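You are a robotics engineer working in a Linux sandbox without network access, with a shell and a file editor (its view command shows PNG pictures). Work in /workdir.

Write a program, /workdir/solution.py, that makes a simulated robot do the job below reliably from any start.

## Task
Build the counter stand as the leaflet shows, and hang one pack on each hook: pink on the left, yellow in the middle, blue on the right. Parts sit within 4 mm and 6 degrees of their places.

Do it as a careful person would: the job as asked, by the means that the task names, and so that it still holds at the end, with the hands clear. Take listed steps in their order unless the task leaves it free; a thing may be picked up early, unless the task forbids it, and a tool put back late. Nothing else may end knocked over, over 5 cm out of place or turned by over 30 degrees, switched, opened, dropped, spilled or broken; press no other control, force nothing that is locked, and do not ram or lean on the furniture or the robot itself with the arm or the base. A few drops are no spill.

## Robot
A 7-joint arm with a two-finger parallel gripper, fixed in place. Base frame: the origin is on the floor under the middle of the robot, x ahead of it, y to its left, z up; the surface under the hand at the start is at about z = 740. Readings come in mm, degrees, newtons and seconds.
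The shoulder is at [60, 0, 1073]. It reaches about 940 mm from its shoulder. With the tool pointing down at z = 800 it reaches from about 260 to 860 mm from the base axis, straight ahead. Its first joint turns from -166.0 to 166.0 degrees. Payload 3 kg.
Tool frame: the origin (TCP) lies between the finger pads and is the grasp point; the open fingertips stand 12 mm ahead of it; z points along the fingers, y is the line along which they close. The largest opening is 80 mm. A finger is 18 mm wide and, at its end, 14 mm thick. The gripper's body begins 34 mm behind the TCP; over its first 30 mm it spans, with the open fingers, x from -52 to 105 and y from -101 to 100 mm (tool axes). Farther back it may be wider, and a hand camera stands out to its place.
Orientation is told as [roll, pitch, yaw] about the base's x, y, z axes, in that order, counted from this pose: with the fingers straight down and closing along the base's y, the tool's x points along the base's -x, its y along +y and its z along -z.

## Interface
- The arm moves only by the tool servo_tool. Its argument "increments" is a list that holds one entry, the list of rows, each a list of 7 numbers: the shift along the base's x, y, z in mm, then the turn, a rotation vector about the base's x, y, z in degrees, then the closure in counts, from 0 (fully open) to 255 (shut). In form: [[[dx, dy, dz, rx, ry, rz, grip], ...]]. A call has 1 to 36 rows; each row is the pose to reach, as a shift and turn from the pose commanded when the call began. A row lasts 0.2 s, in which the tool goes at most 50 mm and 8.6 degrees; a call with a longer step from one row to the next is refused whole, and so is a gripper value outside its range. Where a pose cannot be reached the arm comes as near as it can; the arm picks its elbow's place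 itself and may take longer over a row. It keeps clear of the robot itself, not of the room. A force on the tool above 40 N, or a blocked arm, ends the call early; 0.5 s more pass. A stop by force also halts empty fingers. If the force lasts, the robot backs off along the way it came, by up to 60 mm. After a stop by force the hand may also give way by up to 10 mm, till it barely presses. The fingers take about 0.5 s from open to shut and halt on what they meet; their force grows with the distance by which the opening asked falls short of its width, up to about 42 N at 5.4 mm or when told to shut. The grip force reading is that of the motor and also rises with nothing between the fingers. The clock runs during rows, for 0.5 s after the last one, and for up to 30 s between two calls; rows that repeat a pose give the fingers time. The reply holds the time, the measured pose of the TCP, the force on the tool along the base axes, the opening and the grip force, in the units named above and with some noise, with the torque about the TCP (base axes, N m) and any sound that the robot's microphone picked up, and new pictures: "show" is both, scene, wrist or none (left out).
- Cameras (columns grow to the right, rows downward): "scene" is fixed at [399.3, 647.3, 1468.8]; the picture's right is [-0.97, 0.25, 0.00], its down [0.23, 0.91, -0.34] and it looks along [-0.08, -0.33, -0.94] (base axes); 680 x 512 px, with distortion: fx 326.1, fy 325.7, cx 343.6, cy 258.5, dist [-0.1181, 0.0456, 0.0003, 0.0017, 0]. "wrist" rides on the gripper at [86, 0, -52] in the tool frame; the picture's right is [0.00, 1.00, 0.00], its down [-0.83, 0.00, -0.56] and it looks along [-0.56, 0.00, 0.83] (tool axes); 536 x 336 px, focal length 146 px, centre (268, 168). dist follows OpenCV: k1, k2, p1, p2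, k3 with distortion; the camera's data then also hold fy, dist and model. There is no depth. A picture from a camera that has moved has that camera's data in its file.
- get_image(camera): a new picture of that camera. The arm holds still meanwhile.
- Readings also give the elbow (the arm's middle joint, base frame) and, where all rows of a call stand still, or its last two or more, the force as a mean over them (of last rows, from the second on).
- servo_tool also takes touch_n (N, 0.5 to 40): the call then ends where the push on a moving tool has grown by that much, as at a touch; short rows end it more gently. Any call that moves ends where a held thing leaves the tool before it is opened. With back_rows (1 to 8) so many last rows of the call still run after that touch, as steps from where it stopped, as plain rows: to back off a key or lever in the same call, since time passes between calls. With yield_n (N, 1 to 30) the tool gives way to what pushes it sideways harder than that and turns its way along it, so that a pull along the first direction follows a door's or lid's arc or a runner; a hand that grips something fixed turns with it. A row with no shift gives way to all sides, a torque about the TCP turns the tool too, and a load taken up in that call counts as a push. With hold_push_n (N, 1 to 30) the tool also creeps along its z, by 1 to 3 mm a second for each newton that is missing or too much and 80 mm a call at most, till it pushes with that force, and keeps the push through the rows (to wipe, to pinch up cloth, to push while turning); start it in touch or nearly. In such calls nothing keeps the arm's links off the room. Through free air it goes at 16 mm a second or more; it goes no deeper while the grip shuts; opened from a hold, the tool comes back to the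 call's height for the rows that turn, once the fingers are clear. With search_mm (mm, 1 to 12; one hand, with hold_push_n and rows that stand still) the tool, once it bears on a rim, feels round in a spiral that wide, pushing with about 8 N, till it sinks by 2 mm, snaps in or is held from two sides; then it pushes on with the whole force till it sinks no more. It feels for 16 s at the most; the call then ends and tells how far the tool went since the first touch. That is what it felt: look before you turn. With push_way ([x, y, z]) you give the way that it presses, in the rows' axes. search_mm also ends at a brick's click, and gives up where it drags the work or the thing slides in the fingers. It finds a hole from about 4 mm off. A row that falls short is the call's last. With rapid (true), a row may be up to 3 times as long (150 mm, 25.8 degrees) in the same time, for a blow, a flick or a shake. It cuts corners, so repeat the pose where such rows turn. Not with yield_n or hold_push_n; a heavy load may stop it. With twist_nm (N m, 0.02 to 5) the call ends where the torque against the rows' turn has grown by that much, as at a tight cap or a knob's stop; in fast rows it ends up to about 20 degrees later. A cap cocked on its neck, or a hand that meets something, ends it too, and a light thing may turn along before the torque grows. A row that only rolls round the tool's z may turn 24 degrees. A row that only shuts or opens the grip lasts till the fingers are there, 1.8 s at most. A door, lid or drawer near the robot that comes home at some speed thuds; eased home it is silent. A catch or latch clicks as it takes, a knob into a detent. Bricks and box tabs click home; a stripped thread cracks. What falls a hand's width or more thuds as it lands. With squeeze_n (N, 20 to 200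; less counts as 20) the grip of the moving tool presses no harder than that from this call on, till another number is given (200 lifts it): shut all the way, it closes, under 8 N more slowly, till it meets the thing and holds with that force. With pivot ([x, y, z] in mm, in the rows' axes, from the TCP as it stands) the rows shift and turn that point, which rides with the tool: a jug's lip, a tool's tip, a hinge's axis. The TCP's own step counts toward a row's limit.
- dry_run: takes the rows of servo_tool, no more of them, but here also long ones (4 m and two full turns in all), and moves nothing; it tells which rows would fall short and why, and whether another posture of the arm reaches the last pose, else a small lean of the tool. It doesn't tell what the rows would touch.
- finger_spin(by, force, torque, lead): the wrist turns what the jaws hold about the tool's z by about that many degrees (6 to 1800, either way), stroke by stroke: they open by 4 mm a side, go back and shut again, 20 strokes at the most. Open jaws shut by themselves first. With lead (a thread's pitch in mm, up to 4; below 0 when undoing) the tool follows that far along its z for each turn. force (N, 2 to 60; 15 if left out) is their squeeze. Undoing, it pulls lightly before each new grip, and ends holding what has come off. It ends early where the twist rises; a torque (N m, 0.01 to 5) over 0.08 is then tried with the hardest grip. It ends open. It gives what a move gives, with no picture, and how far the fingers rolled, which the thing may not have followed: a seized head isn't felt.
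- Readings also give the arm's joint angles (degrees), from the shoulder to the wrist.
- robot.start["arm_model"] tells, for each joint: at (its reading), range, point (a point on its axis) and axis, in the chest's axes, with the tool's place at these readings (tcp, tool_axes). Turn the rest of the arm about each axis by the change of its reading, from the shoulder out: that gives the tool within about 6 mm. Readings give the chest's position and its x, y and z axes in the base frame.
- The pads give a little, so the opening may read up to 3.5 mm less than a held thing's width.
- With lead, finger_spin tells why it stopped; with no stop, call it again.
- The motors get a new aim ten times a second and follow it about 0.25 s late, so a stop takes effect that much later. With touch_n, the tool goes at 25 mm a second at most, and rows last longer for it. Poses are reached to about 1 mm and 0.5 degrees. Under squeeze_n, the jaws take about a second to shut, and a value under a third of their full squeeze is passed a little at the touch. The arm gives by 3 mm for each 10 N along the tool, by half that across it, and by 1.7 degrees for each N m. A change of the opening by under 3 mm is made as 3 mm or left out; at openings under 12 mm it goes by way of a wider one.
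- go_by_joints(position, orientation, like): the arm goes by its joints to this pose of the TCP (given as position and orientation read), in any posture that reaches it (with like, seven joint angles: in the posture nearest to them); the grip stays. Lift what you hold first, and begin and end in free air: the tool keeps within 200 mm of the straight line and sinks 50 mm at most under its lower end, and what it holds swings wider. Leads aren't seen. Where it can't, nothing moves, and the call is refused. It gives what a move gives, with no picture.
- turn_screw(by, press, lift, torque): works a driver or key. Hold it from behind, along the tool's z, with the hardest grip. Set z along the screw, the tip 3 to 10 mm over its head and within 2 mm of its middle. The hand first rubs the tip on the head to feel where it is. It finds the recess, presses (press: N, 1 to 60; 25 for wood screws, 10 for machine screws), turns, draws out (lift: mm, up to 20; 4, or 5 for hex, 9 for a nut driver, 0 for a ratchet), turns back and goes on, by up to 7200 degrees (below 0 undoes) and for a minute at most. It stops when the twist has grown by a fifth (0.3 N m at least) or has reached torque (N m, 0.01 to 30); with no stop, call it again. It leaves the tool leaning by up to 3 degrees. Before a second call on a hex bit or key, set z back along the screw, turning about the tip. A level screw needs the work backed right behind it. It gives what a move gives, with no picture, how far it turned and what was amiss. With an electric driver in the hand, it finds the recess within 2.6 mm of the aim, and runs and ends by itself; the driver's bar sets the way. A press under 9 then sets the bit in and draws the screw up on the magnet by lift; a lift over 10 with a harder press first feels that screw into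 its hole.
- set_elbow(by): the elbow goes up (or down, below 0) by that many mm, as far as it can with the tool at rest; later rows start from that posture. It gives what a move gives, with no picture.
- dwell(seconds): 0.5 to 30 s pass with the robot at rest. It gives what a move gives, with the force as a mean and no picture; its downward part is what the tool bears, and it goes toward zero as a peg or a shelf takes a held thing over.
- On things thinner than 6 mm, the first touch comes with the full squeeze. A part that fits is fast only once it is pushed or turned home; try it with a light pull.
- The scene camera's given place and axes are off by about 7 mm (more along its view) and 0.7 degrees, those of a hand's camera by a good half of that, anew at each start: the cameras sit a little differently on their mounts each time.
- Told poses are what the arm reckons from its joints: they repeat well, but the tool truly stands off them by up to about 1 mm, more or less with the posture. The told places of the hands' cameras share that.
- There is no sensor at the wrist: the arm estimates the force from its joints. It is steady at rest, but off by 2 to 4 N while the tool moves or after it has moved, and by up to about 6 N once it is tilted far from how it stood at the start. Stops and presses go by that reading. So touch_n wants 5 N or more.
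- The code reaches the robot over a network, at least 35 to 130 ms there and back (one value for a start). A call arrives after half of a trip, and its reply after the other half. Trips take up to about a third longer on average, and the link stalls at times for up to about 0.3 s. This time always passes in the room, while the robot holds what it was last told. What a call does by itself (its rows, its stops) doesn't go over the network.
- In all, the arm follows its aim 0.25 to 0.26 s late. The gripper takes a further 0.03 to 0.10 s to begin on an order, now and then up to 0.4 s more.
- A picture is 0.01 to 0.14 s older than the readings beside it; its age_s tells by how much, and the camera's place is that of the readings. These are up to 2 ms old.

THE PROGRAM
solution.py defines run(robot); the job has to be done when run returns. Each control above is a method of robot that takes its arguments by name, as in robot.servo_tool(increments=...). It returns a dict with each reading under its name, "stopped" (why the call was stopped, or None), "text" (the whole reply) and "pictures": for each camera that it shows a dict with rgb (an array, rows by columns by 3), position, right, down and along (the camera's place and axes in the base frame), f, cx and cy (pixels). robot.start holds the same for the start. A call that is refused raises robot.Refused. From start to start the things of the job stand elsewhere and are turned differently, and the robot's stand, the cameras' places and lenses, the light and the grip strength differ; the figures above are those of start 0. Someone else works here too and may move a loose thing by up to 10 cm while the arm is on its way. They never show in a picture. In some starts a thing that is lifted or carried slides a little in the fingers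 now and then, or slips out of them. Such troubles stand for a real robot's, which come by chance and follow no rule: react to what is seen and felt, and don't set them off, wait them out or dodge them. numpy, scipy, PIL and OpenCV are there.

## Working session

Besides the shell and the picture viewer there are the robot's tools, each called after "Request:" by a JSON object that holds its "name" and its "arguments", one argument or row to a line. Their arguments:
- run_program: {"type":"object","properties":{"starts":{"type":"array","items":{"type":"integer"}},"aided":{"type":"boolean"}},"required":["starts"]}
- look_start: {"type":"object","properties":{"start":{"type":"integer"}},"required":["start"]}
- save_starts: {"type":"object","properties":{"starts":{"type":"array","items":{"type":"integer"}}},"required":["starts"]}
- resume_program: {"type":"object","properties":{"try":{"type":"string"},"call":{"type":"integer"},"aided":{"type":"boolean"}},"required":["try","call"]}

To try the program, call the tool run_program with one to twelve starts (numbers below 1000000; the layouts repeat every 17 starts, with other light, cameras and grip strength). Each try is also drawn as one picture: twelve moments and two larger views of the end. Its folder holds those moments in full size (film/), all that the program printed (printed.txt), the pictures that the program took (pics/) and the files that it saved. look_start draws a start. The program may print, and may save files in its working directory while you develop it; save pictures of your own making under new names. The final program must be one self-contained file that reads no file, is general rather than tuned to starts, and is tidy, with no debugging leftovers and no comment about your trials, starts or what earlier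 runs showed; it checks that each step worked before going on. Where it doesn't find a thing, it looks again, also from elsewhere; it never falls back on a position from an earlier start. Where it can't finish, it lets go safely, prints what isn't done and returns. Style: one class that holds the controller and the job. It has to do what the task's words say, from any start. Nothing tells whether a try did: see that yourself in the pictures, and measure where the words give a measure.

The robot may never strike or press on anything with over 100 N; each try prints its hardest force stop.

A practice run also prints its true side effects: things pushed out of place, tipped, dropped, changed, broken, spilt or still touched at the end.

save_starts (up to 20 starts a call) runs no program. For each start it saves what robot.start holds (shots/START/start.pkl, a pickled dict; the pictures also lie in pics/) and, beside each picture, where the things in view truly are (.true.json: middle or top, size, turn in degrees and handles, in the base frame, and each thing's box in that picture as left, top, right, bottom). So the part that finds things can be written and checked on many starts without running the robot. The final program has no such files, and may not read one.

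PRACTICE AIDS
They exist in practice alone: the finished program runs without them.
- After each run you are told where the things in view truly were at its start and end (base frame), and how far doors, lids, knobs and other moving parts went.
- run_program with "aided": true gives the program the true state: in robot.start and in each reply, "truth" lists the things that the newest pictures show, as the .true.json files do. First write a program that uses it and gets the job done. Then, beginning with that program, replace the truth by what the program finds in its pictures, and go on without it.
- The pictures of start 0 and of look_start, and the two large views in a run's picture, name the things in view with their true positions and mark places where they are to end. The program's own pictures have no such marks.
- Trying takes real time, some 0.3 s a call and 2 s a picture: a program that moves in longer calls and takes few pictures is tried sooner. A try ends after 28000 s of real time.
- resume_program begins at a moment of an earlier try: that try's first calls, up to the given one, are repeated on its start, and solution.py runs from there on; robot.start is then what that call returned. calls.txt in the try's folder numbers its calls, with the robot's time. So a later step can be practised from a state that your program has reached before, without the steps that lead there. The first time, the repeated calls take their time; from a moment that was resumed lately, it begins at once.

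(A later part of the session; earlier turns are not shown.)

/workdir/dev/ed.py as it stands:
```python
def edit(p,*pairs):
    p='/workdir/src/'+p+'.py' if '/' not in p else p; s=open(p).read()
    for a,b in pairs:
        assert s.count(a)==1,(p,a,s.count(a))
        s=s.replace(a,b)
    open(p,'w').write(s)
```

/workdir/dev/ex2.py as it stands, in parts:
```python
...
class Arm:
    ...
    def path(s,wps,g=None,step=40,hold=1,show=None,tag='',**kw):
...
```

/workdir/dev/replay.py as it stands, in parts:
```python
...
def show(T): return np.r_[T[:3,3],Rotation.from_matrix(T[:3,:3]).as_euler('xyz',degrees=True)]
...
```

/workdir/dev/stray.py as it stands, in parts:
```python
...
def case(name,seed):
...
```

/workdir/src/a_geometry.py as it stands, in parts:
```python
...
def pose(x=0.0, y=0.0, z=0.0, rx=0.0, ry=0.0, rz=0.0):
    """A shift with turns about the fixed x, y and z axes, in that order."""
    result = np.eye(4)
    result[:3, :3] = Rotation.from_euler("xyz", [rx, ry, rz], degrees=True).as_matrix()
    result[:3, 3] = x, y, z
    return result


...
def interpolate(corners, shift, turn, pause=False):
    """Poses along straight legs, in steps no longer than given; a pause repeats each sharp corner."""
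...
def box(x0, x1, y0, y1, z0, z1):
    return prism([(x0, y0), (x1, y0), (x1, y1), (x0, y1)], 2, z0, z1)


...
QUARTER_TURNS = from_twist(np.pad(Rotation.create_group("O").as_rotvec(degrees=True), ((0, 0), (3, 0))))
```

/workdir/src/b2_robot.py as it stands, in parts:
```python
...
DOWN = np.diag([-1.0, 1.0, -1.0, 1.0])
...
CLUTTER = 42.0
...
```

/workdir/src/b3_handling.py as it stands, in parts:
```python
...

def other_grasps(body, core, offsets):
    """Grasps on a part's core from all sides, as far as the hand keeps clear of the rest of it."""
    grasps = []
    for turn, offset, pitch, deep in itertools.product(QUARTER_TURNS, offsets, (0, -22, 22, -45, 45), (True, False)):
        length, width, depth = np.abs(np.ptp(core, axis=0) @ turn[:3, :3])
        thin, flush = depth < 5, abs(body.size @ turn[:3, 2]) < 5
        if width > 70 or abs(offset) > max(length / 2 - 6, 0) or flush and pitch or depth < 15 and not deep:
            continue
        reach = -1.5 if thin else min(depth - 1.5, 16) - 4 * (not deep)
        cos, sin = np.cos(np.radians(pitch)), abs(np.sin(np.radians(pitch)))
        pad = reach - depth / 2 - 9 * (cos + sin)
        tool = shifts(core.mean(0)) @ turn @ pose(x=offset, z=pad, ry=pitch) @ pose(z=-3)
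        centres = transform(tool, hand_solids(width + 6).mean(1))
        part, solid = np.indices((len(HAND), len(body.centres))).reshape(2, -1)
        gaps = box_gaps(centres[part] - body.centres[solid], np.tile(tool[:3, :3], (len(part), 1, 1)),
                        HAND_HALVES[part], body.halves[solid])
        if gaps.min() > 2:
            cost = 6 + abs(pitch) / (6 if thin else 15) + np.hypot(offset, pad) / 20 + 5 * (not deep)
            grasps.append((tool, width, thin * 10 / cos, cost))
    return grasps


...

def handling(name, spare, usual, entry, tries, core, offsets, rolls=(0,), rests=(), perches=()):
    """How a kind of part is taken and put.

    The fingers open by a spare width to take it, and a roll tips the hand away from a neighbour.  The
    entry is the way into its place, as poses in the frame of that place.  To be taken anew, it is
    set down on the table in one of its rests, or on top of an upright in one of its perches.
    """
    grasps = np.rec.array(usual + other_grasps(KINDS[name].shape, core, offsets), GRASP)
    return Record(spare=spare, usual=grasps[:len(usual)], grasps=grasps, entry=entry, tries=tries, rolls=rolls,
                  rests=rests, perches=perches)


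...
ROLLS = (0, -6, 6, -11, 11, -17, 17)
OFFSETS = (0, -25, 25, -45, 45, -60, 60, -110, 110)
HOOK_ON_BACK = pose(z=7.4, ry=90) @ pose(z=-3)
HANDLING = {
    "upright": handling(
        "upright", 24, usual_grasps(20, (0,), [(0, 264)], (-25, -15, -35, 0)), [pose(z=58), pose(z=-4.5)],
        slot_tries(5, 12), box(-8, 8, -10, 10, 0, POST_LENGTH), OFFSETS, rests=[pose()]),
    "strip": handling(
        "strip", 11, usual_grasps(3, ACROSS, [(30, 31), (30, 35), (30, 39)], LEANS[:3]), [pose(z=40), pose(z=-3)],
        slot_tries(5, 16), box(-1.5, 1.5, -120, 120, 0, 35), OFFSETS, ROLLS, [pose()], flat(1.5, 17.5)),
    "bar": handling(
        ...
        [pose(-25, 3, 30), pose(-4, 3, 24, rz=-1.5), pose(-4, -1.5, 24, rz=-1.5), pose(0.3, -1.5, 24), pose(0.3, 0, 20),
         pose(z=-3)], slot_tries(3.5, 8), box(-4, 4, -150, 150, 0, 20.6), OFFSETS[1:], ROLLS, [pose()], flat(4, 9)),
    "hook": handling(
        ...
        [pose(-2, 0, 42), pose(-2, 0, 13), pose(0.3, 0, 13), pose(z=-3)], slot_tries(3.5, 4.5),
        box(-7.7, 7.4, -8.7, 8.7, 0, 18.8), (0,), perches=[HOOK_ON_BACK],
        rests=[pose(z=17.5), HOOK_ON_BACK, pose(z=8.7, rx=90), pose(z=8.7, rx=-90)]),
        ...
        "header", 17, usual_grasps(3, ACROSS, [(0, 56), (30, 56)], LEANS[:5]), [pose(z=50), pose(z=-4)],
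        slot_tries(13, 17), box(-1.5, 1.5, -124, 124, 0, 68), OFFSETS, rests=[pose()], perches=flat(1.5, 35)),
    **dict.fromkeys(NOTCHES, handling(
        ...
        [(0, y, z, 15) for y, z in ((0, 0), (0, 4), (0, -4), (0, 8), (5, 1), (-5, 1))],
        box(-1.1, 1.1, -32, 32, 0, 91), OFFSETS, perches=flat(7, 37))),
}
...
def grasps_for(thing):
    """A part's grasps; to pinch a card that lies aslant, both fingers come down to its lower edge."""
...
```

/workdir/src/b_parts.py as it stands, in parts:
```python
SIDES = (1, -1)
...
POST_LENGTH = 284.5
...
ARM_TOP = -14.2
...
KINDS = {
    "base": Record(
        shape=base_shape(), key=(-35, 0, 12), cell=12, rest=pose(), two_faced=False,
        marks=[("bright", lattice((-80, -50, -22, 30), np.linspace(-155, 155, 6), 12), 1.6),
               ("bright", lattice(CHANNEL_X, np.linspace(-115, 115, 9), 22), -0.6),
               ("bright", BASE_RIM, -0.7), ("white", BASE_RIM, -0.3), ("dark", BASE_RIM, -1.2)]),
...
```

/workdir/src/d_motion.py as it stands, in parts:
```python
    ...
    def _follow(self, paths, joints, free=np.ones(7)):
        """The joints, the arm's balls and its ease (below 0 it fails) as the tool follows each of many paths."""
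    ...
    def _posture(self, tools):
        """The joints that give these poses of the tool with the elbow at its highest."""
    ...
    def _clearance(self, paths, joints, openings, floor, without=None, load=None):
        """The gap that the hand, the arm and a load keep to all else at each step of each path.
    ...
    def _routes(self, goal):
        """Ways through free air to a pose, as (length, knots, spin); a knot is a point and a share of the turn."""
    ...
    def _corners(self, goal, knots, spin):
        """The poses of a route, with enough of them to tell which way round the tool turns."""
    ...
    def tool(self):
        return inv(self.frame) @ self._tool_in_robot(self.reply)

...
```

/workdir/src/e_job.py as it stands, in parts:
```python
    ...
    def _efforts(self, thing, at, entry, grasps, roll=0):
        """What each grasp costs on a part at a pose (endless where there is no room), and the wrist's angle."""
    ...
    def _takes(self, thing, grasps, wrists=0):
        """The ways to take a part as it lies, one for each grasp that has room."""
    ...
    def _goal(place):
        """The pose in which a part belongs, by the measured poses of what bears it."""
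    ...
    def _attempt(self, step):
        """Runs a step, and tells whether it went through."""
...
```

```bash
cd /workdir/dev; cat mk.py log.py fake.py stray.py ed.py py
```

```text
"""mk.py [dev]: concatenates the pieces into solution.py"""
import sys,glob
def source():
    order=['a_geometry','b_parts','b2_robot','b3_handling','c_vision','d_motion','e_job']
    return ''.join(open(f'/workdir/src/{n}.py').read() for n in order)
if __name__=='__main__':
    s=source()
    for a in sys.argv[1:]: s+='\n'+open(f'/workdir/dev/{a}.py').read()
    open('/workdir/solution.py','w').write(s); print(len(s.split('\n')),'lines')
# ---- development wrapper
import pickle, time, traceback, warnings
warnings.simplefilter('ignore')
np.set_printoptions(precision=1, suppress=True, linewidth=200)
LOG = []
def show(T): return np.r_[T[:3, 3], Rotation.from_matrix(T[:3, :3]).as_euler('xyz', degrees=True)]
def note(*a):
    LOG.append(' '.join(str(x) for x in a))
USUAL = ('clock', 'position', 'orientation', 'ft_force', 'ft_torque', 'opening', 'finger_force', 'joint angles', 'elbow', 'chest position', 'chest axes', 'mean force', "joints allow a turn about the tool's z of", 'stops so far')
class Tape:
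    def __init__(s, robot):
        s.robot, s.start, s.Refused, s.tape, s.b, s.pics = robot, robot.start, robot.Refused, [], None, 0
        s.keep('start', {}, robot.start)
    def keep(s, name, k, r):
        r = dict(r)
        if r.get('pictures'):
            r['pictures'] = {c: dict(p, rgb=cv2.imencode('.png', np.asarray(p['rgb']))[1].tobytes()) for c, p in r['pictures'].items()}
        s.tape.append((name, k, r))
    def __getattr__(s, name):
        def call(**k):
            r = getattr(s.robot, name)(**k); s.keep(name, k, r); n = len(s.tape) - 1
            if name == 'get_image':
                s.truth = r.get('truth', []); note('  #%d photo' % n); return r
            extra = [l[:150] for l in r['text'].split('\n') if l.split(':')[0] not in USUAL]
            T = inv(s.b.frame) @ s.b._tool_in_robot(r) @ DOWN
            note('  #%d %.0fs' % (n, r['clock']), name if name != 'servo_tool' else ('feel' if 'touch_n' in k else 'move'), show(T), 'F', r['ft_force'], 'op', r['opening'], 'q3 %.0f q4 %.0f q6 %.0f' % tuple(np.array(r['joint angles'])[[2, 3, 5]]), *extra)
            return r
        return call
class Logged(StandBuilder):
    def true(s, thing):
        c = transform(s.frame @ thing.pose, thing.shape.middle[None])[0]
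        T = sorted(getattr(s.robot, 'truth', []), key=lambda t: norm(t['centre'] - c))[:1]
        return ' '.join('| truth-est %s tilt %s' % ((t['centre'] - c) @ s.frame[:3, :3], t['tilt']) for t in T if norm(t['centre'] - c) < 60)
    def _survey(s):
        super()._survey()
        note('SURVEY frame', show(s.frame), 'eye', difference(np.eye(4), s.eye))
        for th in s.things[1:]:
            if th.name != 'holder': note('   ', th.name, '%.2f' % th.score, show(th.pose), '' if th.sure else 'UNSURE')
    def _measure(s, thing, views, *a, **k):
        before = thing.pose; r = super()._measure(thing, views, *a, **k)
        note('    fit', thing.name, '%.2f' % s._match(thing, views), show(thing.pose), 'moved', difference(before, thing.pose), s.true(thing)); return r
    def _gauge(s, view):
        before = s.grip; super()._gauge(view); d = difference(before, s.grip); m = transform(s.grip @ inv(before), np.zeros((1, 3)))[0]
        note('    gauge', s.held.name, '%.2f' % s._match(s.held, [view]), 'slide', m, d[3:], s.true(s.held), 'SLID' if norm(m) > 3.5 else '')
    def _doubt(s, thing):
        note('DOUBT', thing.name, show(thing.pose)); super()._doubt(thing)
    def _find_fallen(s, name, views, hint):
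        f = super()._find_fallen(name, views, hint)
        note('    search', name, len(views), *['%.2f %s %s' % (t.score, show(t.pose).round().astype(int).tolist(), s.true(t) if t is f[0] else '') for t in f[:2]]); return f
    def _locate(s, thing):
        note('LOCATE', thing.name, 'from call', len(s.robot.tape)); s.robot.states[len(s.robot.tape)] = snapshot(s)
        n = len(s.things); super()._locate(thing)
        note('FOUND' if len(s.things) == n else 'NOTFOUND', thing.name, '%.2f' % s.things[-1].score, show(s.things[-1].pose))
    def _choose(s, place):
        s.robot.states[len(s.robot.tape)] = snapshot(s); return super()._choose(place)
    def _take(s, o):
        T = o.thing.pose @ pose(rz=o.flip) @ o.grasp.pose
        note('TAKE', o.thing.name, show(o.thing.pose), 'tool', show(T @ DOWN), 'w', o.grasp.width, 'roll', o.roll, 'cost %.1f' % o.cost, 'sink' if o.grasp.sink else '', 'astray' if o.thing.astray else ''); return super()._take(o)
    def _put(s, place):
        note('PUT', place.name, show(s._goal(place))); return super()._put(place)
    def _set_down(s, stop):
        note('SETDOWN', s.held.name, show(stop)); return super()._set_down(stop)
    def _plan(s, goal):
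        c = super()._plan(goal)
        if c is None: note('NOWAY', show(s.tool @ DOWN), show(goal @ DOWN)); s.robot.states['noway%d' % len(s.robot.tape)] = dict(snapshot(s), goal=goal)
        return c
    def _attempt(s, step):
        ok = super()._attempt(step)
        if not ok: note('MISHAP', s.mishap); s.robot.events.append('#%d %s' % (len(s.robot.tape) - 1, s.mishap))
        return ok
def snapshot(s):
    d = {k: getattr(s, k) for k in ('frame', 'eye', 'mount', 'white', 'table_tint', 'hand_rim', 'opening', 'grip', 'held_width')}
    index = lambda x: next((k for k, t in enumerate(s.things) if t is x), None)
    return dict(d, room=s.room.astype(np.uint8), things=[(t.name, t.pose.copy(), t.sure, t.astray, next((n for n in HOLDERS if HOLDERS[n] is t.shape), None)) for t in s.things],
                placed=[index(p.thing) for p in s.places], held=index(s.held), snags=list(s.snags))
Builder = Logged
def run(robot):
    tape = Tape(robot); tape.states = {}; tape.events = []; b = Builder(tape); tape.b = b; t = time.time()
    try: b.build()
    except Exception:
        note(traceback.format_exc()); print(traceback.format_exc()[-300:])
        try: tape.get_image(camera='wrist'); tape.get_image(camera='scene')
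        except Exception: pass
    note('real %.0f cpu %.0f' % (time.time() - t, time.process_time())); print(LOG[-1], 'calls', len(tape.tape), *tape.events[:8])
    open('log.txt', 'w').write('\n'.join(LOG) + '\n'); pickle.dump(tape.tape, open('tape.pkl', 'wb')); pickle.dump(tape.states, open('states.pkl', 'wb'))
"""kinematic stand-in for the robot, vision stubbed"""
import sys,time,pickle,os; sys.path.insert(0,'/workdir/dev')
from lib import survey,SURV
from mk import source
exec(source())
np.set_printoptions(precision=1,suppress=True,linewidth=170)
def show(T): return np.r_[T[:3,3],Rotation.from_matrix(T[:3,:3]).as_euler('xyz',degrees=True)]
class Fake:
    Refused=KeyError
    def __init__(s,i):
        s.d=survey(i); s.start=s.d['L'][0]; s.r=dict(s.start); s.rows=0; s.calls=0; s.pics=0; s.elb=0; s.maxq3=0
    def _set(s,q,T):
        b=s.b; P=b._chain(q[None])[1][0,3]; R=b.frame@T@DOWN
        s.r=dict(s.r); s.r.update({'joint angles':q.tolist(),'position':R[:3,3].tolist(),'orientation':Rotation.from_matrix(R[:3,:3]).as_euler('xyz',degrees=True).tolist(),'elbow':transform(b.frame,P[None])[0].tolist(),'stopped':None})
        return s.r
    def servo_tool(s,increments,**k):
        b=s.b; rows=np.array(increments[0]); s.rows+=len(rows)+2.5; s.calls+=1
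        st=np.diff(np.vstack([np.zeros(7),rows]),axis=0); assert len(rows)<=36 and norm(st[:,:3],axis=1).max()<50,st
        T=inv(b.frame)@moved(b._tool_in_robot(s.r),rows[:,:6]); path=interpolate([b.tool,*T],15,4)
        q,_,f=b._follow(path[None],np.array([s.r['joint angles']]))
        if f.min()<-3: b.log.append('FAULT%s'%q[0,f[0].argmin()].round())
        o=80*(1-rows[-1,6]/255)
        s.maxq3=max(s.maxq3,abs(q[0,:,2]).max())
        if b.held: o=b.held_width
        elif o==0: o=s.width
        s.r['opening']=o
        return s._set(q[0,-1],T[-1])
    def set_elbow(s,by):
        s.elb+=1; s.calls+=1; s.rows+=7; return s._set(s.b._posture(s.b.tool[None])[0],s.b.tool)
def truth(i):
    th=[]
    def add(n,p):
        th.append(new_thing(n,p))
        if n in HOLDERS: th.append(new_thing('holder',p,body=HOLDERS[n]))
    add('base',np.eye(4))
    for y in (-250,-330): add('upright',pose(65,y,8))
    for k in range(6): add('hook',pose(-10.5,-225-40*k,39.5,ry=-2))
    for x,cs in ((-189,('blue','pink','yellow')),(-131,('yellow','blue','pink'))):
        for k,c in enumerate(cs): add(c,pose(x,-240-80*k,8))
    for n,p in pickle.load(open('/workdir/dev/loose.pkl','rb'))[i]: add(n,p)
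    return th
class B(StandBuilder):
    verbose=False
    def _survey(s):
        d=s.robot.d; s.frame=pose(*d['O'],rz=d['yaw']); s.things=truth(s.i); s.log=[]; s._view(s.robot.start)
        bare=np.zeros(s.room.shape,np.uint8); bare[2:-8,6:-6]=1
        for P in [transform(t.pose,t.shape.corners) for t in s.things]+[box(-234,86,225,405,0,8),box(-200,-120,-440,-200,0,8),box(-30,90,-450,-200,0,8)]:
            cv2.fillConvexPoly(bare,cv2.convexHull(((P[:,:2]-TABLE[:,0])//10)[:,::-1].astype(np.int32)),0)
        s.room=10*cv2.distanceTransform(bare,cv2.DIST_L2,3)
        s._look_from(OVERVIEW[1:2])
    def _photo(s): s.robot.pics+=1
    def _measure(s,*a,**k): return True
    def _match(s,*a): return 1
    def _gauge(s,v): pass
    def _locate(s,t):
        n=len(s._look_at(middle_of(t)[:3,3],150+t.shape.size.max()/6,4)); t.sure=t.astray=True; s.log.append('L%d'%n)
    def _set_down(s,stop):
        t=s.held; s.log.append('->%s'%show(stop)[[0,1,2]].round().astype(int).tolist()); super()._set_down(stop); t.pose=stop
    def _attempt(s,step):
        ok=super()._attempt(step)
        if not ok: s.log.append('[%s]'%s.mishap)
        return ok
    def _take(s,o):
        name=o.thing.name; s.robot.width=o.grasp.width
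        T=o.thing.pose@pose(rz=o.flip)@o.grasp.pose
        s.log.append('%s:%.0f'%(name[:2],o.cost)+('(t%.0f%s%s)'%(np.degrees(np.arccos(-T[2,2].clip(-1,1))),'r%d'%o.roll if o.roll else '','s' if o.grasp.sink else '') if o.thing.astray or o.roll or o.grasp.cost>6 else ''))
        super()._take(o)
    def _plan(s,goal):
        c=super()._plan(goal)
        if c is None: s.log.append('NOWAY%s%s'%(show(s.tool@DOWN).round(),show(goal@DOWN).round()) if s.verbose else 'NOWAY'); return c
        g=s._clearance([interpolate([s.tool,*c],8,3)],s.reply['joint angles'],max(s.opening,s.reply['opening']),CLUTTER,load=s.held)[0]
        if g.min()<min(g[0],g[-1],8)-1.5: s.log.append('!%.0f'%g.min())
        return c
def make(i):
    r=Fake(i); b=B(r); r.b=b; b.i=i; return b
if __name__=='__main__':
    for i in [int(a) for a in sys.argv[1:]] or SURV:
        b=make(i); r=b.robot; b.verbose=len(sys.argv)==2; t=time.time(); b.build()
        print(i,' '.join(b.log),'| rows %.0fs calls %d pics %d elbow %d q3 %.0f cpu %.0f'%(r.rows*.2,r.calls,r.pics,r.elb,r.maxq3,time.time()-t))
from fake import *
import warnings; warnings.simplefilter('ignore')
REG={'upright':((-150,150),(-250,150)),'strip':((-200,0),(0,250)),'bar':((-200,50),(0,250)),'hook':((-220,50),(-400,100)),'header':((-220,60),(0,300)),'pink':((-250,-100),(-400,100))}
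def case(name,seed):
    rng=np.random.default_rng(seed)
    i=int(rng.choice([0,1,3,4,7,10])); b=make(i); b._survey()
    idx=rng.choice([k for k,p in enumerate(b.places) if p.name==name])
    for p in b.places[:idx]:
        t=b._loose(p.name)[0]; t.pose=b._goal(p); p.thing=t
    t=b._loose(name)[0]
    while True:
        Q=QUARTER_TURNS[rng.integers(24)]; ext=np.ptp(transform(Q,t.shape.corners),axis=0)
        if ext[2]>{'hook':40,'upright':30,'bar':21}.get(name,15): continue
        P=pose(*[rng.uniform(*r) for r in REG[name]],rz=rng.uniform(0,360))@Q@shifts(-t.shape.middle)
        for lev in (0,12.7):
            t.pose=pose(z=lev-transform(P,t.shape.corners)[:,2].min())@P
            pts=transform(t.pose,t.shape.points)
            hit=any(((np.abs(transform(inv(o.pose),pts)[:,None]-o.shape.centres)-o.shape.halves).max(2)<0).any() or ((np.abs(transform(inv(t.pose)@o.pose,o.shape.points)[:,None]-t.shape.centres)-t.shape.halves).max(2)<0).any() for o in b.things if o is not t)
            m=middle_of(t)[:3,3]; onbase=-109<m[0]<39 and abs(m[1])<164
            if not hit and onbase==(lev>0): break
        else: continue
        break
    t.astray=True; up=int(np.abs(t.pose[2,:3]).argmax())
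    return b,t,idx,'%s:%d #%d L%d %s up %s%s'%(name,seed,idx,i,m.round().astype(int).tolist(),'-+'[int(t.pose[2,up]>0)],'xyz'[up])
if __name__=='__main__':
  for name in sys.argv[3:]:
    for seed in range(int(sys.argv[1]),int(sys.argv[2])):
        b,t,idx,desc=case(name,seed); t0=time.time()
        for _ in range(5):
            b._attempt(b._advance)
            if b.places[idx].thing or 'can be taken' in ' '.join(b.log): break
        print('OK ' if b.places[idx].thing is t else 'BAD',desc,' '.join(x for x in b.log if x[0]!='L').replace('[there is no free way]','[NFW]').replace(', ',',')[:130],'%.0fs'%(time.time()-t0),flush=True)
def edit(p,*pairs):
    p='/workdir/src/'+p+'.py' if '/' not in p else p; s=open(p).read()
    for a,b in pairs:
        assert s.count(a)==1,(p,a,s.count(a))
        s=s.replace(a,b)
    open(p,'w').write(s)
#!/bin/bash
# runs a script from stdin with the dev modules importable
cd /workdir/dev; OMP_NUM_THREADS=1 exec python3 - "$@"
```

```bash
cd /workdir/dev; ./py <<'E'
from stray import *
b,t,idx,desc=case('hook',1); print(desc, show(t.pose))
way=HANDLING['hook']; grasps=grasps_for(t); goal=b._goal(b.places[idx])
print(len(grasps))
moves=sorted(b._takes(t,grasps),key=lambda m:m.cost)
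for m in moves[:40]:
    T=m.grasp.pose
    print(m.index,'%.1f'%m.cost,'z in part',T[:3,2].round(2),'y',T[:3,1].round(1),'x',T[:3,0].round(1),'w',m.grasp.width.round(1), 'tilt %.0f'%np.degrees(np.arccos(-(t.pose@T)[2,2])))
e=b._efforts(t,goal,way.entry[:-1],way.grasps)[0]
print('onward')
for k in np.flatnonzero(e<np.inf):
    T=way.grasps.pose[k]; print(k,'%.1f %.1f'%(e[k],way.grasps.cost[k]),T[:3,2].round(2),T[:3,1].round(1))
E
```

```text
hook:1 #11 L3 [-181, 74, 9] up +y [-170.4   49.9    8.7   90.     0.   -67.7]
150
67 15.5 z in part [-0.  -0.9  0.4] y [-1.  0.  0.] x [0.  0.4 0.9] w 15.1 tilt 22
77 15.6 z in part [ 0.  -0.9 -0.4] y [1. 0. 0.] x [ 0.   0.4 -0.9] w 15.1 tilt 22
65 16.1 z in part [-0.  -0.9 -0.4] y [-1.  0.  0.] x [ 0.  -0.4  0.9] w 15.1 tilt 22
66 16.8 z in part [-0.  -0.9  0.4] y [-1.  0.  0.] x [0.  0.4 0.9] w 15.1 tilt 22
76 16.9 z in part [ 0.  -0.9 -0.4] y [1. 0. 0.] x [ 0.   0.4 -0.9] w 15.1 tilt 22
64 17.4 z in part [-0.  -0.9 -0.4] y [-1.  0.  0.] x [ 0.  -0.4  0.9] w 15.1 tilt 22
62 19.4 z in part [-0. -1.  0.] y [-1.  0.  0.] x [0. 0. 1.] w 15.1 tilt nan
72 20.3 z in part [ 0. -1.  0.] y [1. 0. 0.] x [ 0. -0. -1.] w 15.1 tilt nan
63 23.2 z in part [-0. -1.  0.] y [-1.  0.  0.] x [0. 0. 1.] w 15.1 tilt nan
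73 24.1 z in part [ 0. -1.  0.] y [1. 0. 0.] x [ 0. -0. -1.] w 15.1 tilt nan
onward
0 1.1 0.0 [ 0.  0. -1.] [-1.  0.  0.]
1 2.0 1.0 [ 0.   0.2 -1. ] [-1.  0.  0.]
2 0.0 1.0 [-0.  -0.2 -1. ] [-1.  0.  0.]
4 0.0 2.0 [-0.  -0.4 -0.9] [-1.  0.  0.]
5 0.0 0.5 [ 0.   0.1 -1. ] [-1.  0.  0.]
6 0.6 0.5 [-0.  -0.1 -1. ] [-1.  0.  0.]
7 7.4 1.3 [ 0.   0.3 -1. ] [-1.  0.  0.]
8 0.0 1.3 [-0.  -0.3 -1. ] [-1.  0.  0.]
9 13.3 1.6 [ 0.   0.3 -0.9] [-1.  0.  0.]
10 0.0 1.7 [-0.  -0.3 -0.9] [-1.  0.  0.]
11 0.0 2.5 [-0.  -0.5 -0.9] [-1.  0.  0.]
12 0.0 3.0 [-0.  -0.6 -0.8] [-1.  0.  0.]
13 5.1 0.0 [ 0.  0. -1.] [1. 0. 0.]
14 0.0 1.0 [ 0.  -0.2 -1. ] [1. 0. 0.]
16 3.6 2.0 [ 0.  -0.4 -0.9] [1. 0. 0.]
18 0.3 0.5 [ 0.  -0.1 -1. ] [1. 0. 0.]
20 0.0 1.3 [ 0.  -0.3 -1. ] [1. 0. 0.]
22 0.0 1.6 [ 0.  -0.3 -0.9] [1. 0. 0.]
31 8.1 12.9 [ 0.4 -0.  -0.9] [ 0. -1.  0.]
35 8.4 14.5 [ 0.7 -0.  -0.7] [ 0. -1.  0.]
39 7.8 12.9 [ 0.4  0.  -0.9] [0. 1. 0.]
43 8.4 14.5 [ 0.7  0.  -0.7] [0. 1. 0.]
68 8.7 9.3 [-0.  -0.7 -0.7] [-1.  0.  0.]
69 3.8 14.5 [-0.  -0.7 -0.7] [-1.  0.  0.]
130 3.9 6.1 [ 0. -0. -1.] [1. 0. 0.]
131 0.3 11.3 [ 0. -0. -1.] [1. 0. 0.]
132 0.0 7.7 [ 0.  -0.4 -0.9] [1. 0. 0.]
133 0.0 12.9 [ 0.  -0.4 -0.9] [1. 0. 0.]
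140 1.1 6.1 [-0. -0. -1.] [-1.  0.  0.]
141 1.1 11.3 [-0. -0. -1.] [-1.  0.  0.]
142 10.7 7.7 [-0.   0.4 -0.9] [-1.  0.  0.]
143 3.8 12.9 [-0.   0.4 -0.9] [-1.  0.  0.]
144 0.0 7.7 [-0.  -0.4 -0.9] [-1.  0.  0.]
145 0.0 12.9 [-0.  -0.4 -0.9] [-1.  0.  0.]
148 0.7 9.3 [-0.  -0.7 -0.7] [-1.  0.  0.]
149 0.0 14.5 [-0.  -0.7 -0.7] [-1.  0.  0.]
```

```bash
cd /workdir/dev; ./py <<'E'
from ed import edit
edit('b3_handling',
('''def other_grasps(body, core, offsets):
    """Grasps on a part's core from all sides, as far as the hand keeps clear of the rest of it."""
    grasps = []
    for turn, offset, pitch, deep in itertools.product(QUARTER_TURNS, offsets, (0, -22, 22, -45, 45), (True, False)):
        length, width, depth = np.abs(np.ptp(core, axis=0) @ turn[:3, :3])
        thin, flush = depth < 5, abs(body.size @ turn[:3, 2]) < 5
''','''def other_grasps(body, cores):
    """Grasps on a part's cores from all sides, as far as the hand keeps clear of the rest of it."""
    grasps = []
    for core, turn, offset, pitch, deep in itertools.product(cores, QUARTER_TURNS, OFFSETS, PITCHES, (True, False)):
        length, width, depth = np.abs(np.ptp(core, axis=0) @ turn[:3, :3])
        thin, flush = depth < 5 and width > 20, abs(body.size @ turn[:3, 2]) < 5
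'''),
("min(depth - 1.5, 16) - 4","np.clip(depth - 1.5, 6.5, 16) - 4"),
("entry, tries, core, offsets, rolls","entry, tries, cores, rolls"),
("other_grasps(KINDS[name].shape, core, offsets)","other_grasps(KINDS[name].shape, cores)"),
("box(-8, 8, -10, 10, 0, POST_LENGTH), OFFSETS, ","[box(-8, 8, -10, 10, 0, POST_LENGTH)], "),
("box(-1.5, 1.5, -120, 120, 0, 35), OFFSETS, ","[box(-1.5, 1.5, -120, 120, 0, 35)], "),
("box(-4, 4, -150, 150, 0, 20.6), OFFSETS[1:], ","[box(-4, 4, 0, 80, 0, 20.6), box(-4, 4, -80, 0, 0, 20.6), box(-4, 4, 100, 130, 0, 20.6), box(-4, 4, -130, -100, 0, 20.6)], "),
("box(-7.7, 7.4, -8.7, 8.7, 0, 18.8), (0,), ","[box(-7.7, 7.4, -8.7, 8.7, 0, 18.8), box(-48, -32, -4.1, 4.1, ARM_TOP - 2.9, ARM_TOP)], "),
("box(-1.5, 1.5, -124, 124, 0, 68), OFFSETS, ","[box(-1.5, 1.5, -124, 124, 0, 68)], "),
("box(-1.1, 1.1, -32, 32, 0, 91), OFFSETS, ","[box(-1.1, 1.1, -32, 32, 0, 91)], "),
("OFFSETS = (0, -25, 25, -45, 45, -60, 60, -110, 110)\n","OFFSETS = (0, -25, 25, -45, 45, -60, 60, -110, 110)\nPITCHES = (0, -22, 22, -45, 45)\n"),
)
E
cat slides.py; python3 slides.py 013 014 2>&1 | tail -50
```

```text
"""real movements of held parts in the tool frame, from aided tapes"""
from replay import *
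def scan(run,start):
    t=tape(run,start); last=None; out=[]; ref=None
    for n,(name,k,r) in enumerate(t):
        if 'position' in r: last=r
        tr=r.get('truth')
        if 'left the tool' in str(r.get('stopped')): out.append('#%d SLIP'%n)
        if name=='servo_tool' and k['increments'][0][-1][6]<250: ref=None
        if not tr or last['opening']<0.8 or name=='start' or (name=='servo_tool' and k['increments'][0][-1][6]<250): continue
        if name=='get_image' and ref is None: continue
        T=StandBuilder._tool_in_robot(last)
        if ref is None:
            c=[(abs(transform(inv(T),np.array([x['centre']]))[0,1])*8+norm(x['centre']-T[:3,3])*0.3,x) for x in tr if 'centre' in x]
            x=min(c,key=lambda e:e[0])[1]; p=transform(inv(T),np.array([x['centre']]))[0]
            if abs(p[1])>25 or norm(p)>150: ref=('none',None,None); continue
            ref=(x['name'],p,x.get('tilt')); continue
        for x in tr:
            if x['name']==ref[0]:
                p=transform(inv(T),np.array([x['centre']]))[0]
                if 2.5<norm(p-ref[1])<60: out.append('#%d %s op%.0f d(tool)%s d(world)%s tilt %s>%s F%.0f'%(n,x['name'][:14],last['opening'],p-ref[1],T[:3,:3]@(p-ref[1]),ref[2],x.get('tilt'),norm(last['ft_force']))); ref=(ref[0],p,x.get('tilt'))
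    return out
if __name__=='__main__':
    for d in sorted(sum((glob.glob('/workdir/runs/%03d_start*'%int(a)) for a in sys.argv[1:]),[])):
        run,start=int(d.split('/')[-1][:3]),int(d.split('start')[-1])
        try: o=scan(run,start)
        except FileNotFoundError: continue
        print(run,start,*o[:8],sep='\n   ' if o else ' ')
13
   8
   #104 SLIP
14
   1
   #240 stand upright op15 d(tool)[-30.5  -2.4  42.3] d(world)[ -0.1  -0.4 -52.2] tilt 1>1 F3
   #256 hair pin pack op2 d(tool)[-2.2 -0.   1.7] d(world)[-2.2  1.3 -1.1] tilt 0>54 F4
14
   13
   #67 stand upright op20 d(tool)[ 1.5 -0.3  2. ] d(world)[-0.1 -0.5 -2.5] tilt 0>0 F5
   #334 SLIP
   #386 SLIP
   #712 hair clip pack op2 d(tool)[-1.9 -0.2  2.6] d(world)[ 1.2 -1.5 -2.6] tilt 0>4 F1
14
   14
   #598 stand upright op15 d(tool)[-30.7  -2.1  42.4] d(world)[ -0.1   0.1 -52.4] tilt 1>1 F2
   #619 hair pin pack op2 d(tool)[ 0.3 -3.7  0.6] d(world)[ 0.2 -0.6  3.7] tilt 0>95 F10
   #688 hair band pack op2 d(tool)[0.2 2.8 0.3] d(world)[-1.8 -2.1 -0.3] tilt 0>11 F6
   #691 hair band pack op2 d(tool)[ 0.2 -2.5 -0.8] d(world)[1.8 1.7 0.9] tilt 11>12 F1
14
   5
   #79 notched bar op7 d(tool)[-0.2  0.8  2.4] d(world)[ 0.7  0.4 -2.4] tilt 1>0 F2
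   #211 hair clip pack op2 d(tool)[-1.1  3.2  0.4] d(world)[1.1 0.1 3.2] tilt 0>95 F4
   #609 hair pin pack op62 d(tool)[-3.8 -0.2  1.7] d(world)[ 3.1  2.9 -0.2] tilt 90>4 F3
14
   6
   #462 hair band pack op2 d(tool)[-1.3  0.7  5.2] d(world)[4.6 2.8 0.7] tilt 0>90 F3
   #466 hair band pack op2 d(tool)[-0.6  2.5 -0.2] d(world)[ 0.4 -0.5  2.5] tilt 90>93 F7
   #553 hair pin pack op2 d(tool)[0.2 2.9 1. ] d(world)[ 0.6 -0.7  2.9] tilt 0>93 F6
   #622 SLIP
   #862 hair clip pack op2 d(tool)[-2.5 -0.4  3.8] d(world)[ 1.5 -2.  -3.8] tilt 1>3 F1
   #1292 notched bar op15 d(tool)[-22.8 -19.3  41.7] d(world)[ -1.4  -0.6 -51.3] tilt 1>1 F2
   #1293 notched bar op15 d(tool)[30.9 18.8 -9.7] d(world)[  8.6 -35.2   9.7] tilt 1>1 F4
   #1295 notched bar op15 d(tool)[-12.5  -0.2  -0.1] d(world)[-8.5  8.9 -1.9] tilt 1>1 F3
14
   7
   #139 hair pin pack op1 d(tool)[1.5 0.4 5.5] d(world)[ 0.7 -1.3 -5.5] tilt 0>2 F3
   #171 hair pin pack op1 d(tool)[ 0.1  2.6 -1.3] d(world)[-2.  -1.7  1.3] tilt 2>16 F5
   #172 hair pin pack op1 d(tool)[ 0.5 -2.8  0.1] d(world)[2.3 1.6 0.1] tilt 16>15 F4
   #239 hair clip pack op1 d(tool)[ 0.1 -0.2  7. ] d(world)[-0.2 -0.1 -7. ] tilt 0>1 F1
   #390 stand upright op15 d(tool)[-30.4  -0.9  42.7] d(world)[  0.4   0.8 -52.4] tilt 1>1 F3
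14
   8
   #139 SLIP
   #482 notched bar op8 d(tool)[ 0.7  2.9 -0.2] d(world)[-1.6 -2.6  0.1] tilt 8>9 F4
   #801 notched bar op8 d(tool)[-3.2 -1.2 13.2] d(world)[  0.1   2.2 -13.5] tilt 23>12 F9
   #802 notched bar op8 d(tool)[-4.1  1.9  9.8] d(world)[ 4.2 -1.4 -9.9] tilt 12>22 F2
   #806 notched bar op8 d(tool)[ 0.7 -2.9 -0. ] d(world)[-2.5 -1.5  0.1] tilt 22>16 F5
   #969 hair band pack op62 d(tool)[15.8  0.8 -7.8] d(world)[  2.7 -13.  -11.6] tilt 3>31 F5
   #971 hair band pack op62 d(tool)[ 7.1  0.1 -6.4] d(world)[ 1.9 -7.4 -5.6] tilt 31>28 F4
```

```bash
cd /workdir/dev; ./py <<'E'
from ed import edit
edit('b3_handling',
("[box(-4, 4, 0, 80, 0, 20.6), box(-4, 4, -80, 0, 0, 20.6), box(-4, 4, 100, 130, 0, 20.6), box(-4, 4, -130, -100, 0, 20.6)], ",
"\n        [box(-4, 4, near * s, far * s, 0, 20.6) for s in SIDES for near, far in ((9.5, 75.5), (95, 130))], "))
E
(OMP_NUM_THREADS=1 python3 stray.py 0 9 hook > /tmp/a.txt 2>&1 &  OMP_NUM_THREADS=1 python3 stray.py 9 18 hook > /tmp/b.txt 2>&1; wait); cat /tmp/a.txt /tmp/b.txt
```

```text
BAD hook:0 #11 L10 [-139, -189, 18] up -z ho:27(t45) ->[-213,-140,7] NOWAY NOWAY [NFW] ->[-213,-140,7] NOWAY NOWAY [NFW] ->[-213,-140,7] NOWAY NOWAY [NFW] ->[-213,-140,7] N 14s
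OK  hook:1 #11 L3 [-181, 74, 9] up +y ho:22(t22) ->[1,137,306] !5 ho:6(t90) 6s
BAD hook:2 #5 L10 [-68, -325, 9] up +y ho:110(t0) ->[-210,-140,9] ho:98(t0) ->[-210,-140,9] ho:98(t0) ->[-210,-140,9] ho:98(t0) ->[-210,-140,9] ho:98(t0) ->[-210,-140,9] 24s
BAD hook:3 #4 L7 [-91, -320, 9] up +y ho:2 5s
BAD hook:4 #13 L7 [44, -360, 9] up +y [no hook can be taken] 1s
OK  hook:5 #12 L7 [-81, -257, 18] up -z ye:6 ->[37,-140,306] ho:27(t0) ->[0,143,306] ho:8(t68) 10s
OK  hook:6 #11 L3 [-120, -213, 9] up +y ye:6 ->[32,-122,306] ho:43(t0) ->[-180,-20,9] ho:13(t22) NOWAY !6 17s
BAD hook:7 #11 L10 [2, -1, 31] up -z ho:1 3s
BAD hook:8 #5 L7 [-134, -6, 18] up -z ho:2 7s
OK  hook:9 #13 L3 [28, -387, 18] up -z ho:19(t0) ->[-2,137,306] ho:6(t90) 4s
BAD hook:10 #13 L7 [38, 13, 31] up +z [no hook can be taken] 2s
BAD hook:11 #4 L0 [-58, -386, 9] up -y ho:2 3s
OK  hook:12 #5 L4 [-158, -65, 18] up -z ho:30(t0) ->[-2,137,306] ho:18(t90) 4s
BAD hook:13 #13 L10 [-54, -399, 9] up -y [no hook can be taken] 3s
BAD hook:14 #12 L0 [-14, -42, 21] up +y ho:1 3s
OK  hook:15 #12 L10 [34, -391, 18] up +z ho:13(t12) 2s
OK  hook:16 #11 L4 [-214, 37, 9] up -y ho:19(t22) !6 2s
OK  hook:17 #13 L7 [-69, -216, 18] up +z ho:13(t0) !6 3s
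```

```bash
cd /workdir/dev; ./py <<'E'
from stray import *
def why(b,goal,n=6):
    routes=b._routes(goal)
    print('from',show(b.tool@DOWN),'q',np.round(b.reply['joint angles']),'\n  to',show(goal@DOWN),'q',b._posture(goal[None])[0].round(),'spin',routes[0][2], 'tool z',goal[:3,2])
    for L,knots,spin in routes[:60:10]:
        c=b._corners(goal,knots,spin); path=interpolate(c,20,7)
        g=b._clearance([path],b.reply['joint angles'],b.opening,CLUTTER,load=b.held)[0]
        q,_,e=b._follow(path[None],np.array([b.reply['joint angles']]))
        k=g.argmin(); print('  min %.0f ease %.0f at %d/%d'%(g.min(),e[0,k],k,len(path)),q[0,k].round(),'end %.0f'%g[-1],q[0,-1].round())
for name,seed in (('hook',0),('pink',0),('pink',2),('pink',3),('bar',8)):
    b,t,idx,desc=case(name,seed); print(desc)
    plan=b._plan; seen=[]
    def p(goal):
        c=plan(goal)
        if c is None and not seen: seen.append(1); why(b,goal)
        return c
    b._plan=p
    for _ in range(3):
        b._attempt(b._advance)
        if seen: break
print(b.arm.low,b.arm.high)
E
```

```text
hook:0 #11 L10 [-139, -189, 18] up -z
from [-164.3 -193.2   88.6    0.    45.  -169.8] q [ 25.  18. -13. 140. 112.  35.  33.] 
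  to [-230.8 -140.    99.7    0.   -45.     0. ] q [  14.    6.    0.  154.  132.   30. -159.] spin 169.8049183876333 tool z [ 0.7  0.  -0.7]
  min -49 ease -49 at 31/32 [ 27.  32. -30. 159. -49. -61.   7.] end -49 [ 27.  32. -30. 159. -49. -61.   7.]
  min -1428 ease -1428 at 31/36 [ 70. -10. -50. 194. -43. -27.  44.] end -835 [ 70.  12. -89. 169. -52. -59.   2.]
  min -60 ease -60 at 37/38 [ 51.  47. -51. 155. -49. -75.  23.] end -60 [ 51.  47. -51. 155. -49. -75.  23.]
  min -38 ease -38 at 39/40 [-16.  27.  11. 162. -41. -48. -14.] end -38 [-16.  27.  11. 162. -41. -48. -14.]
  min -38 ease -38 at 40/41 [-16.  27.  11. 162. -41. -48. -14.] end -38 [-16.  27.  11. 162. -41. -48. -14.]
  min -39 ease -39 at 40/41 [-14.  27.  10. 162. -41. -48. -13.] end -39 [-14.  27.  10. 162. -41. -48. -13.]
pink:0 #15 L10 [-192, 99, 7] up -x
from [ -23.5 -165.9  409.9    0.     0.  -120. ] q [ 42.  10. -20.  94.   4.  76.  96.] 
  to [-107.5 -119.   305.8  -90.     0.    90. ] q [ 17.  -9.   0. 154. 147.  60. 108.] spin -149.99999999999997 tool z [ 1.  0. -0.]
  min -38 ease -38 at 18/34 [ 35.  -4. -26. 122.  63.  73. 157.] end 14 [ 38.  -9. -21. 154. 147.  58. 105.]
  min -42 ease -42 at 20/37 [ 35.  -6. -26. 120.  61.  74. 161.] end 13 [ 37.  -9. -20. 154. 147.  58. 106.]
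  min -36 ease -36 at 18/38 [ 32.  -6. -29. 123.  60.  77. 155.] end 13 [ 36.  -9. -19. 154. 147.  58. 106.]
  min -38 ease -38 at 26/42 [ 36. -10. -27. 129.  60.  70. 157.] end 14 [ 38.  -9. -22. 154. 147.  58. 105.]
  min -46 ease -46 at 22/41 [ 35.  -7. -26. 117.  59.  76. 165.] end 13 [ 35.  -9. -18. 154. 147.  58. 106.]
  min -33 ease -33 at 30/41 [ 35. -10. -27. 133.  62.  69. 152.] end 14 [ 41. -10. -24. 154. 147.  58. 105.]
pink:2 #8 L10 [-185, -65, 7] up -x
from [ -23.5 -165.9  409.9    0.     0.  -120. ] q [ 43.  10. -22.  94.   4.  76.  96.] 
  to [-107.5 -119.   305.8  -90.     0.    90. ] q [ 17.  -9.   0. 154. 147.  60. 108.] spin -149.99999999999997 tool z [ 1.  0. -0.]
  min -38 ease -38 at 18/34 [ 36.  -4. -28. 122.  63.  72. 157.] end 14 [ 39. -10. -22. 154. 147.  58. 105.]
  min -42 ease -42 at 20/37 [ 37.  -6. -28. 120.  61.  74. 161.] end 14 [ 38.  -9. -21. 154. 147.  58. 105.]
  min -36 ease -36 at 18/38 [ 33.  -6. -30. 123.  60.  77. 155.] end 14 [ 38.  -9. -21. 154. 147.  58. 105.]
  min -38 ease -38 at 26/42 [ 37. -11. -28. 129.  60.  70. 157.] end 14 [ 40. -10. -23. 154. 147.  58. 105.]
  min -46 ease -46 at 22/41 [ 36.  -7. -27. 117.  59.  76. 165.] end 13 [ 36.  -9. -19. 154. 147.  58. 106.]
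  min -33 ease -33 at 30/41 [ 36. -10. -28. 133.  61.  69. 152.] end 14 [ 42. -10. -25. 154. 146.  58. 105.]
pink:3 #8 L7 [-226, -33, 7] up +x
from [ -23.3 -165.6  410.2    0.     0.  -120. ] q [ 45.  21. -24.  81.   8.  80.  95.] 
  to [-107.5 -119.   305.8  -90.     0.    90. ] q [ 21.  -2.   0. 146. 151.  58. 107.] spin -149.99999999999997 tool z [ 1.  0. -0.]
  min -39 ease -39 at 18/34 [ 38.   4. -27. 114.  66.  73. 158.] end 13 [ 42.  -2. -22. 146. 151.  57. 106.]
  min -43 ease -43 at 20/37 [ 38.   2. -27. 111.  64.  74. 162.] end 13 [ 42.  -2. -21. 146. 151.  57. 106.]
  min -37 ease -37 at 18/38 [ 36.   2. -30. 116.  64.  77. 156.] end 13 [ 42.  -2. -21. 146. 151.  57. 106.]
  min -44 ease -44 at 19/42 [ 33.  14. -24.  98.  68.  78. 163.] end 13 [ 40.  -2. -19. 146. 151.  57. 106.]
  min -45 ease -45 at 20/43 [ 32.  14. -24.  97.  68.  79. 164.] end 13 [ 39.  -2. -18. 146. 151.  57. 106.]
  min -40 ease -40 at 19/42 [ 36.  -5. -32. 120.  59.  78. 159.] end 13 [ 38.  -2. -18. 146. 151.  57. 106.]
bar:8 #3 L7 [-52, 151, 23] up -z
from [-142.   219.    81.3   -0.     0.   -37.1] q [ 62.  22.   1. 131.  -1.  27.  55.] 
  to [-112.5  135.   342.8   90.     0.     0. ] q [ 30.  15.   0. 120.  79. 101. -46.] spin 37.131110258332306 tool z [-0.  1.  0.]
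  min -17 ease 19 at 4/22 [ 42.  14.  20. 136.  31.  23.  18.] end 20 [ 10.  16.  21. 120.  76.  96. -45.]
  min -17 ease 22 at 7/27 [ 52.   5.   9. 137.  32.  30.  20.] end 20 [ 33.  15.  -4. 120.  80. 102. -46.]
  min -18 ease 17 at 5/26 [ 39.   9.  22. 138.  42.  26.   8.] end 20 [ 19.  15.  11. 120.  77.  99. -45.]
  min -2 ease 23 at 1/33 [ 62.  20.   1. 131.  -1.  29.  55.] end 20 [ 53.  16. -26. 120.  83. 106. -47.]
  min -2 ease 23 at 1/35 [ 62.  20.   1. 131.  -1.  29.  55.] end 20 [ 50.  16. -21. 120.  82. 105. -46.]
  min -19 ease 21 at 5/29 [ 42.   9.  19. 138.  36.  26.  14.] end 20 [ 24.  15.   6. 120.  78. 100. -46.]
[-164.  -99. -100.   36. -164.    0. -209.] [164.  99. 100. 174. 164. 179. 119.]
```

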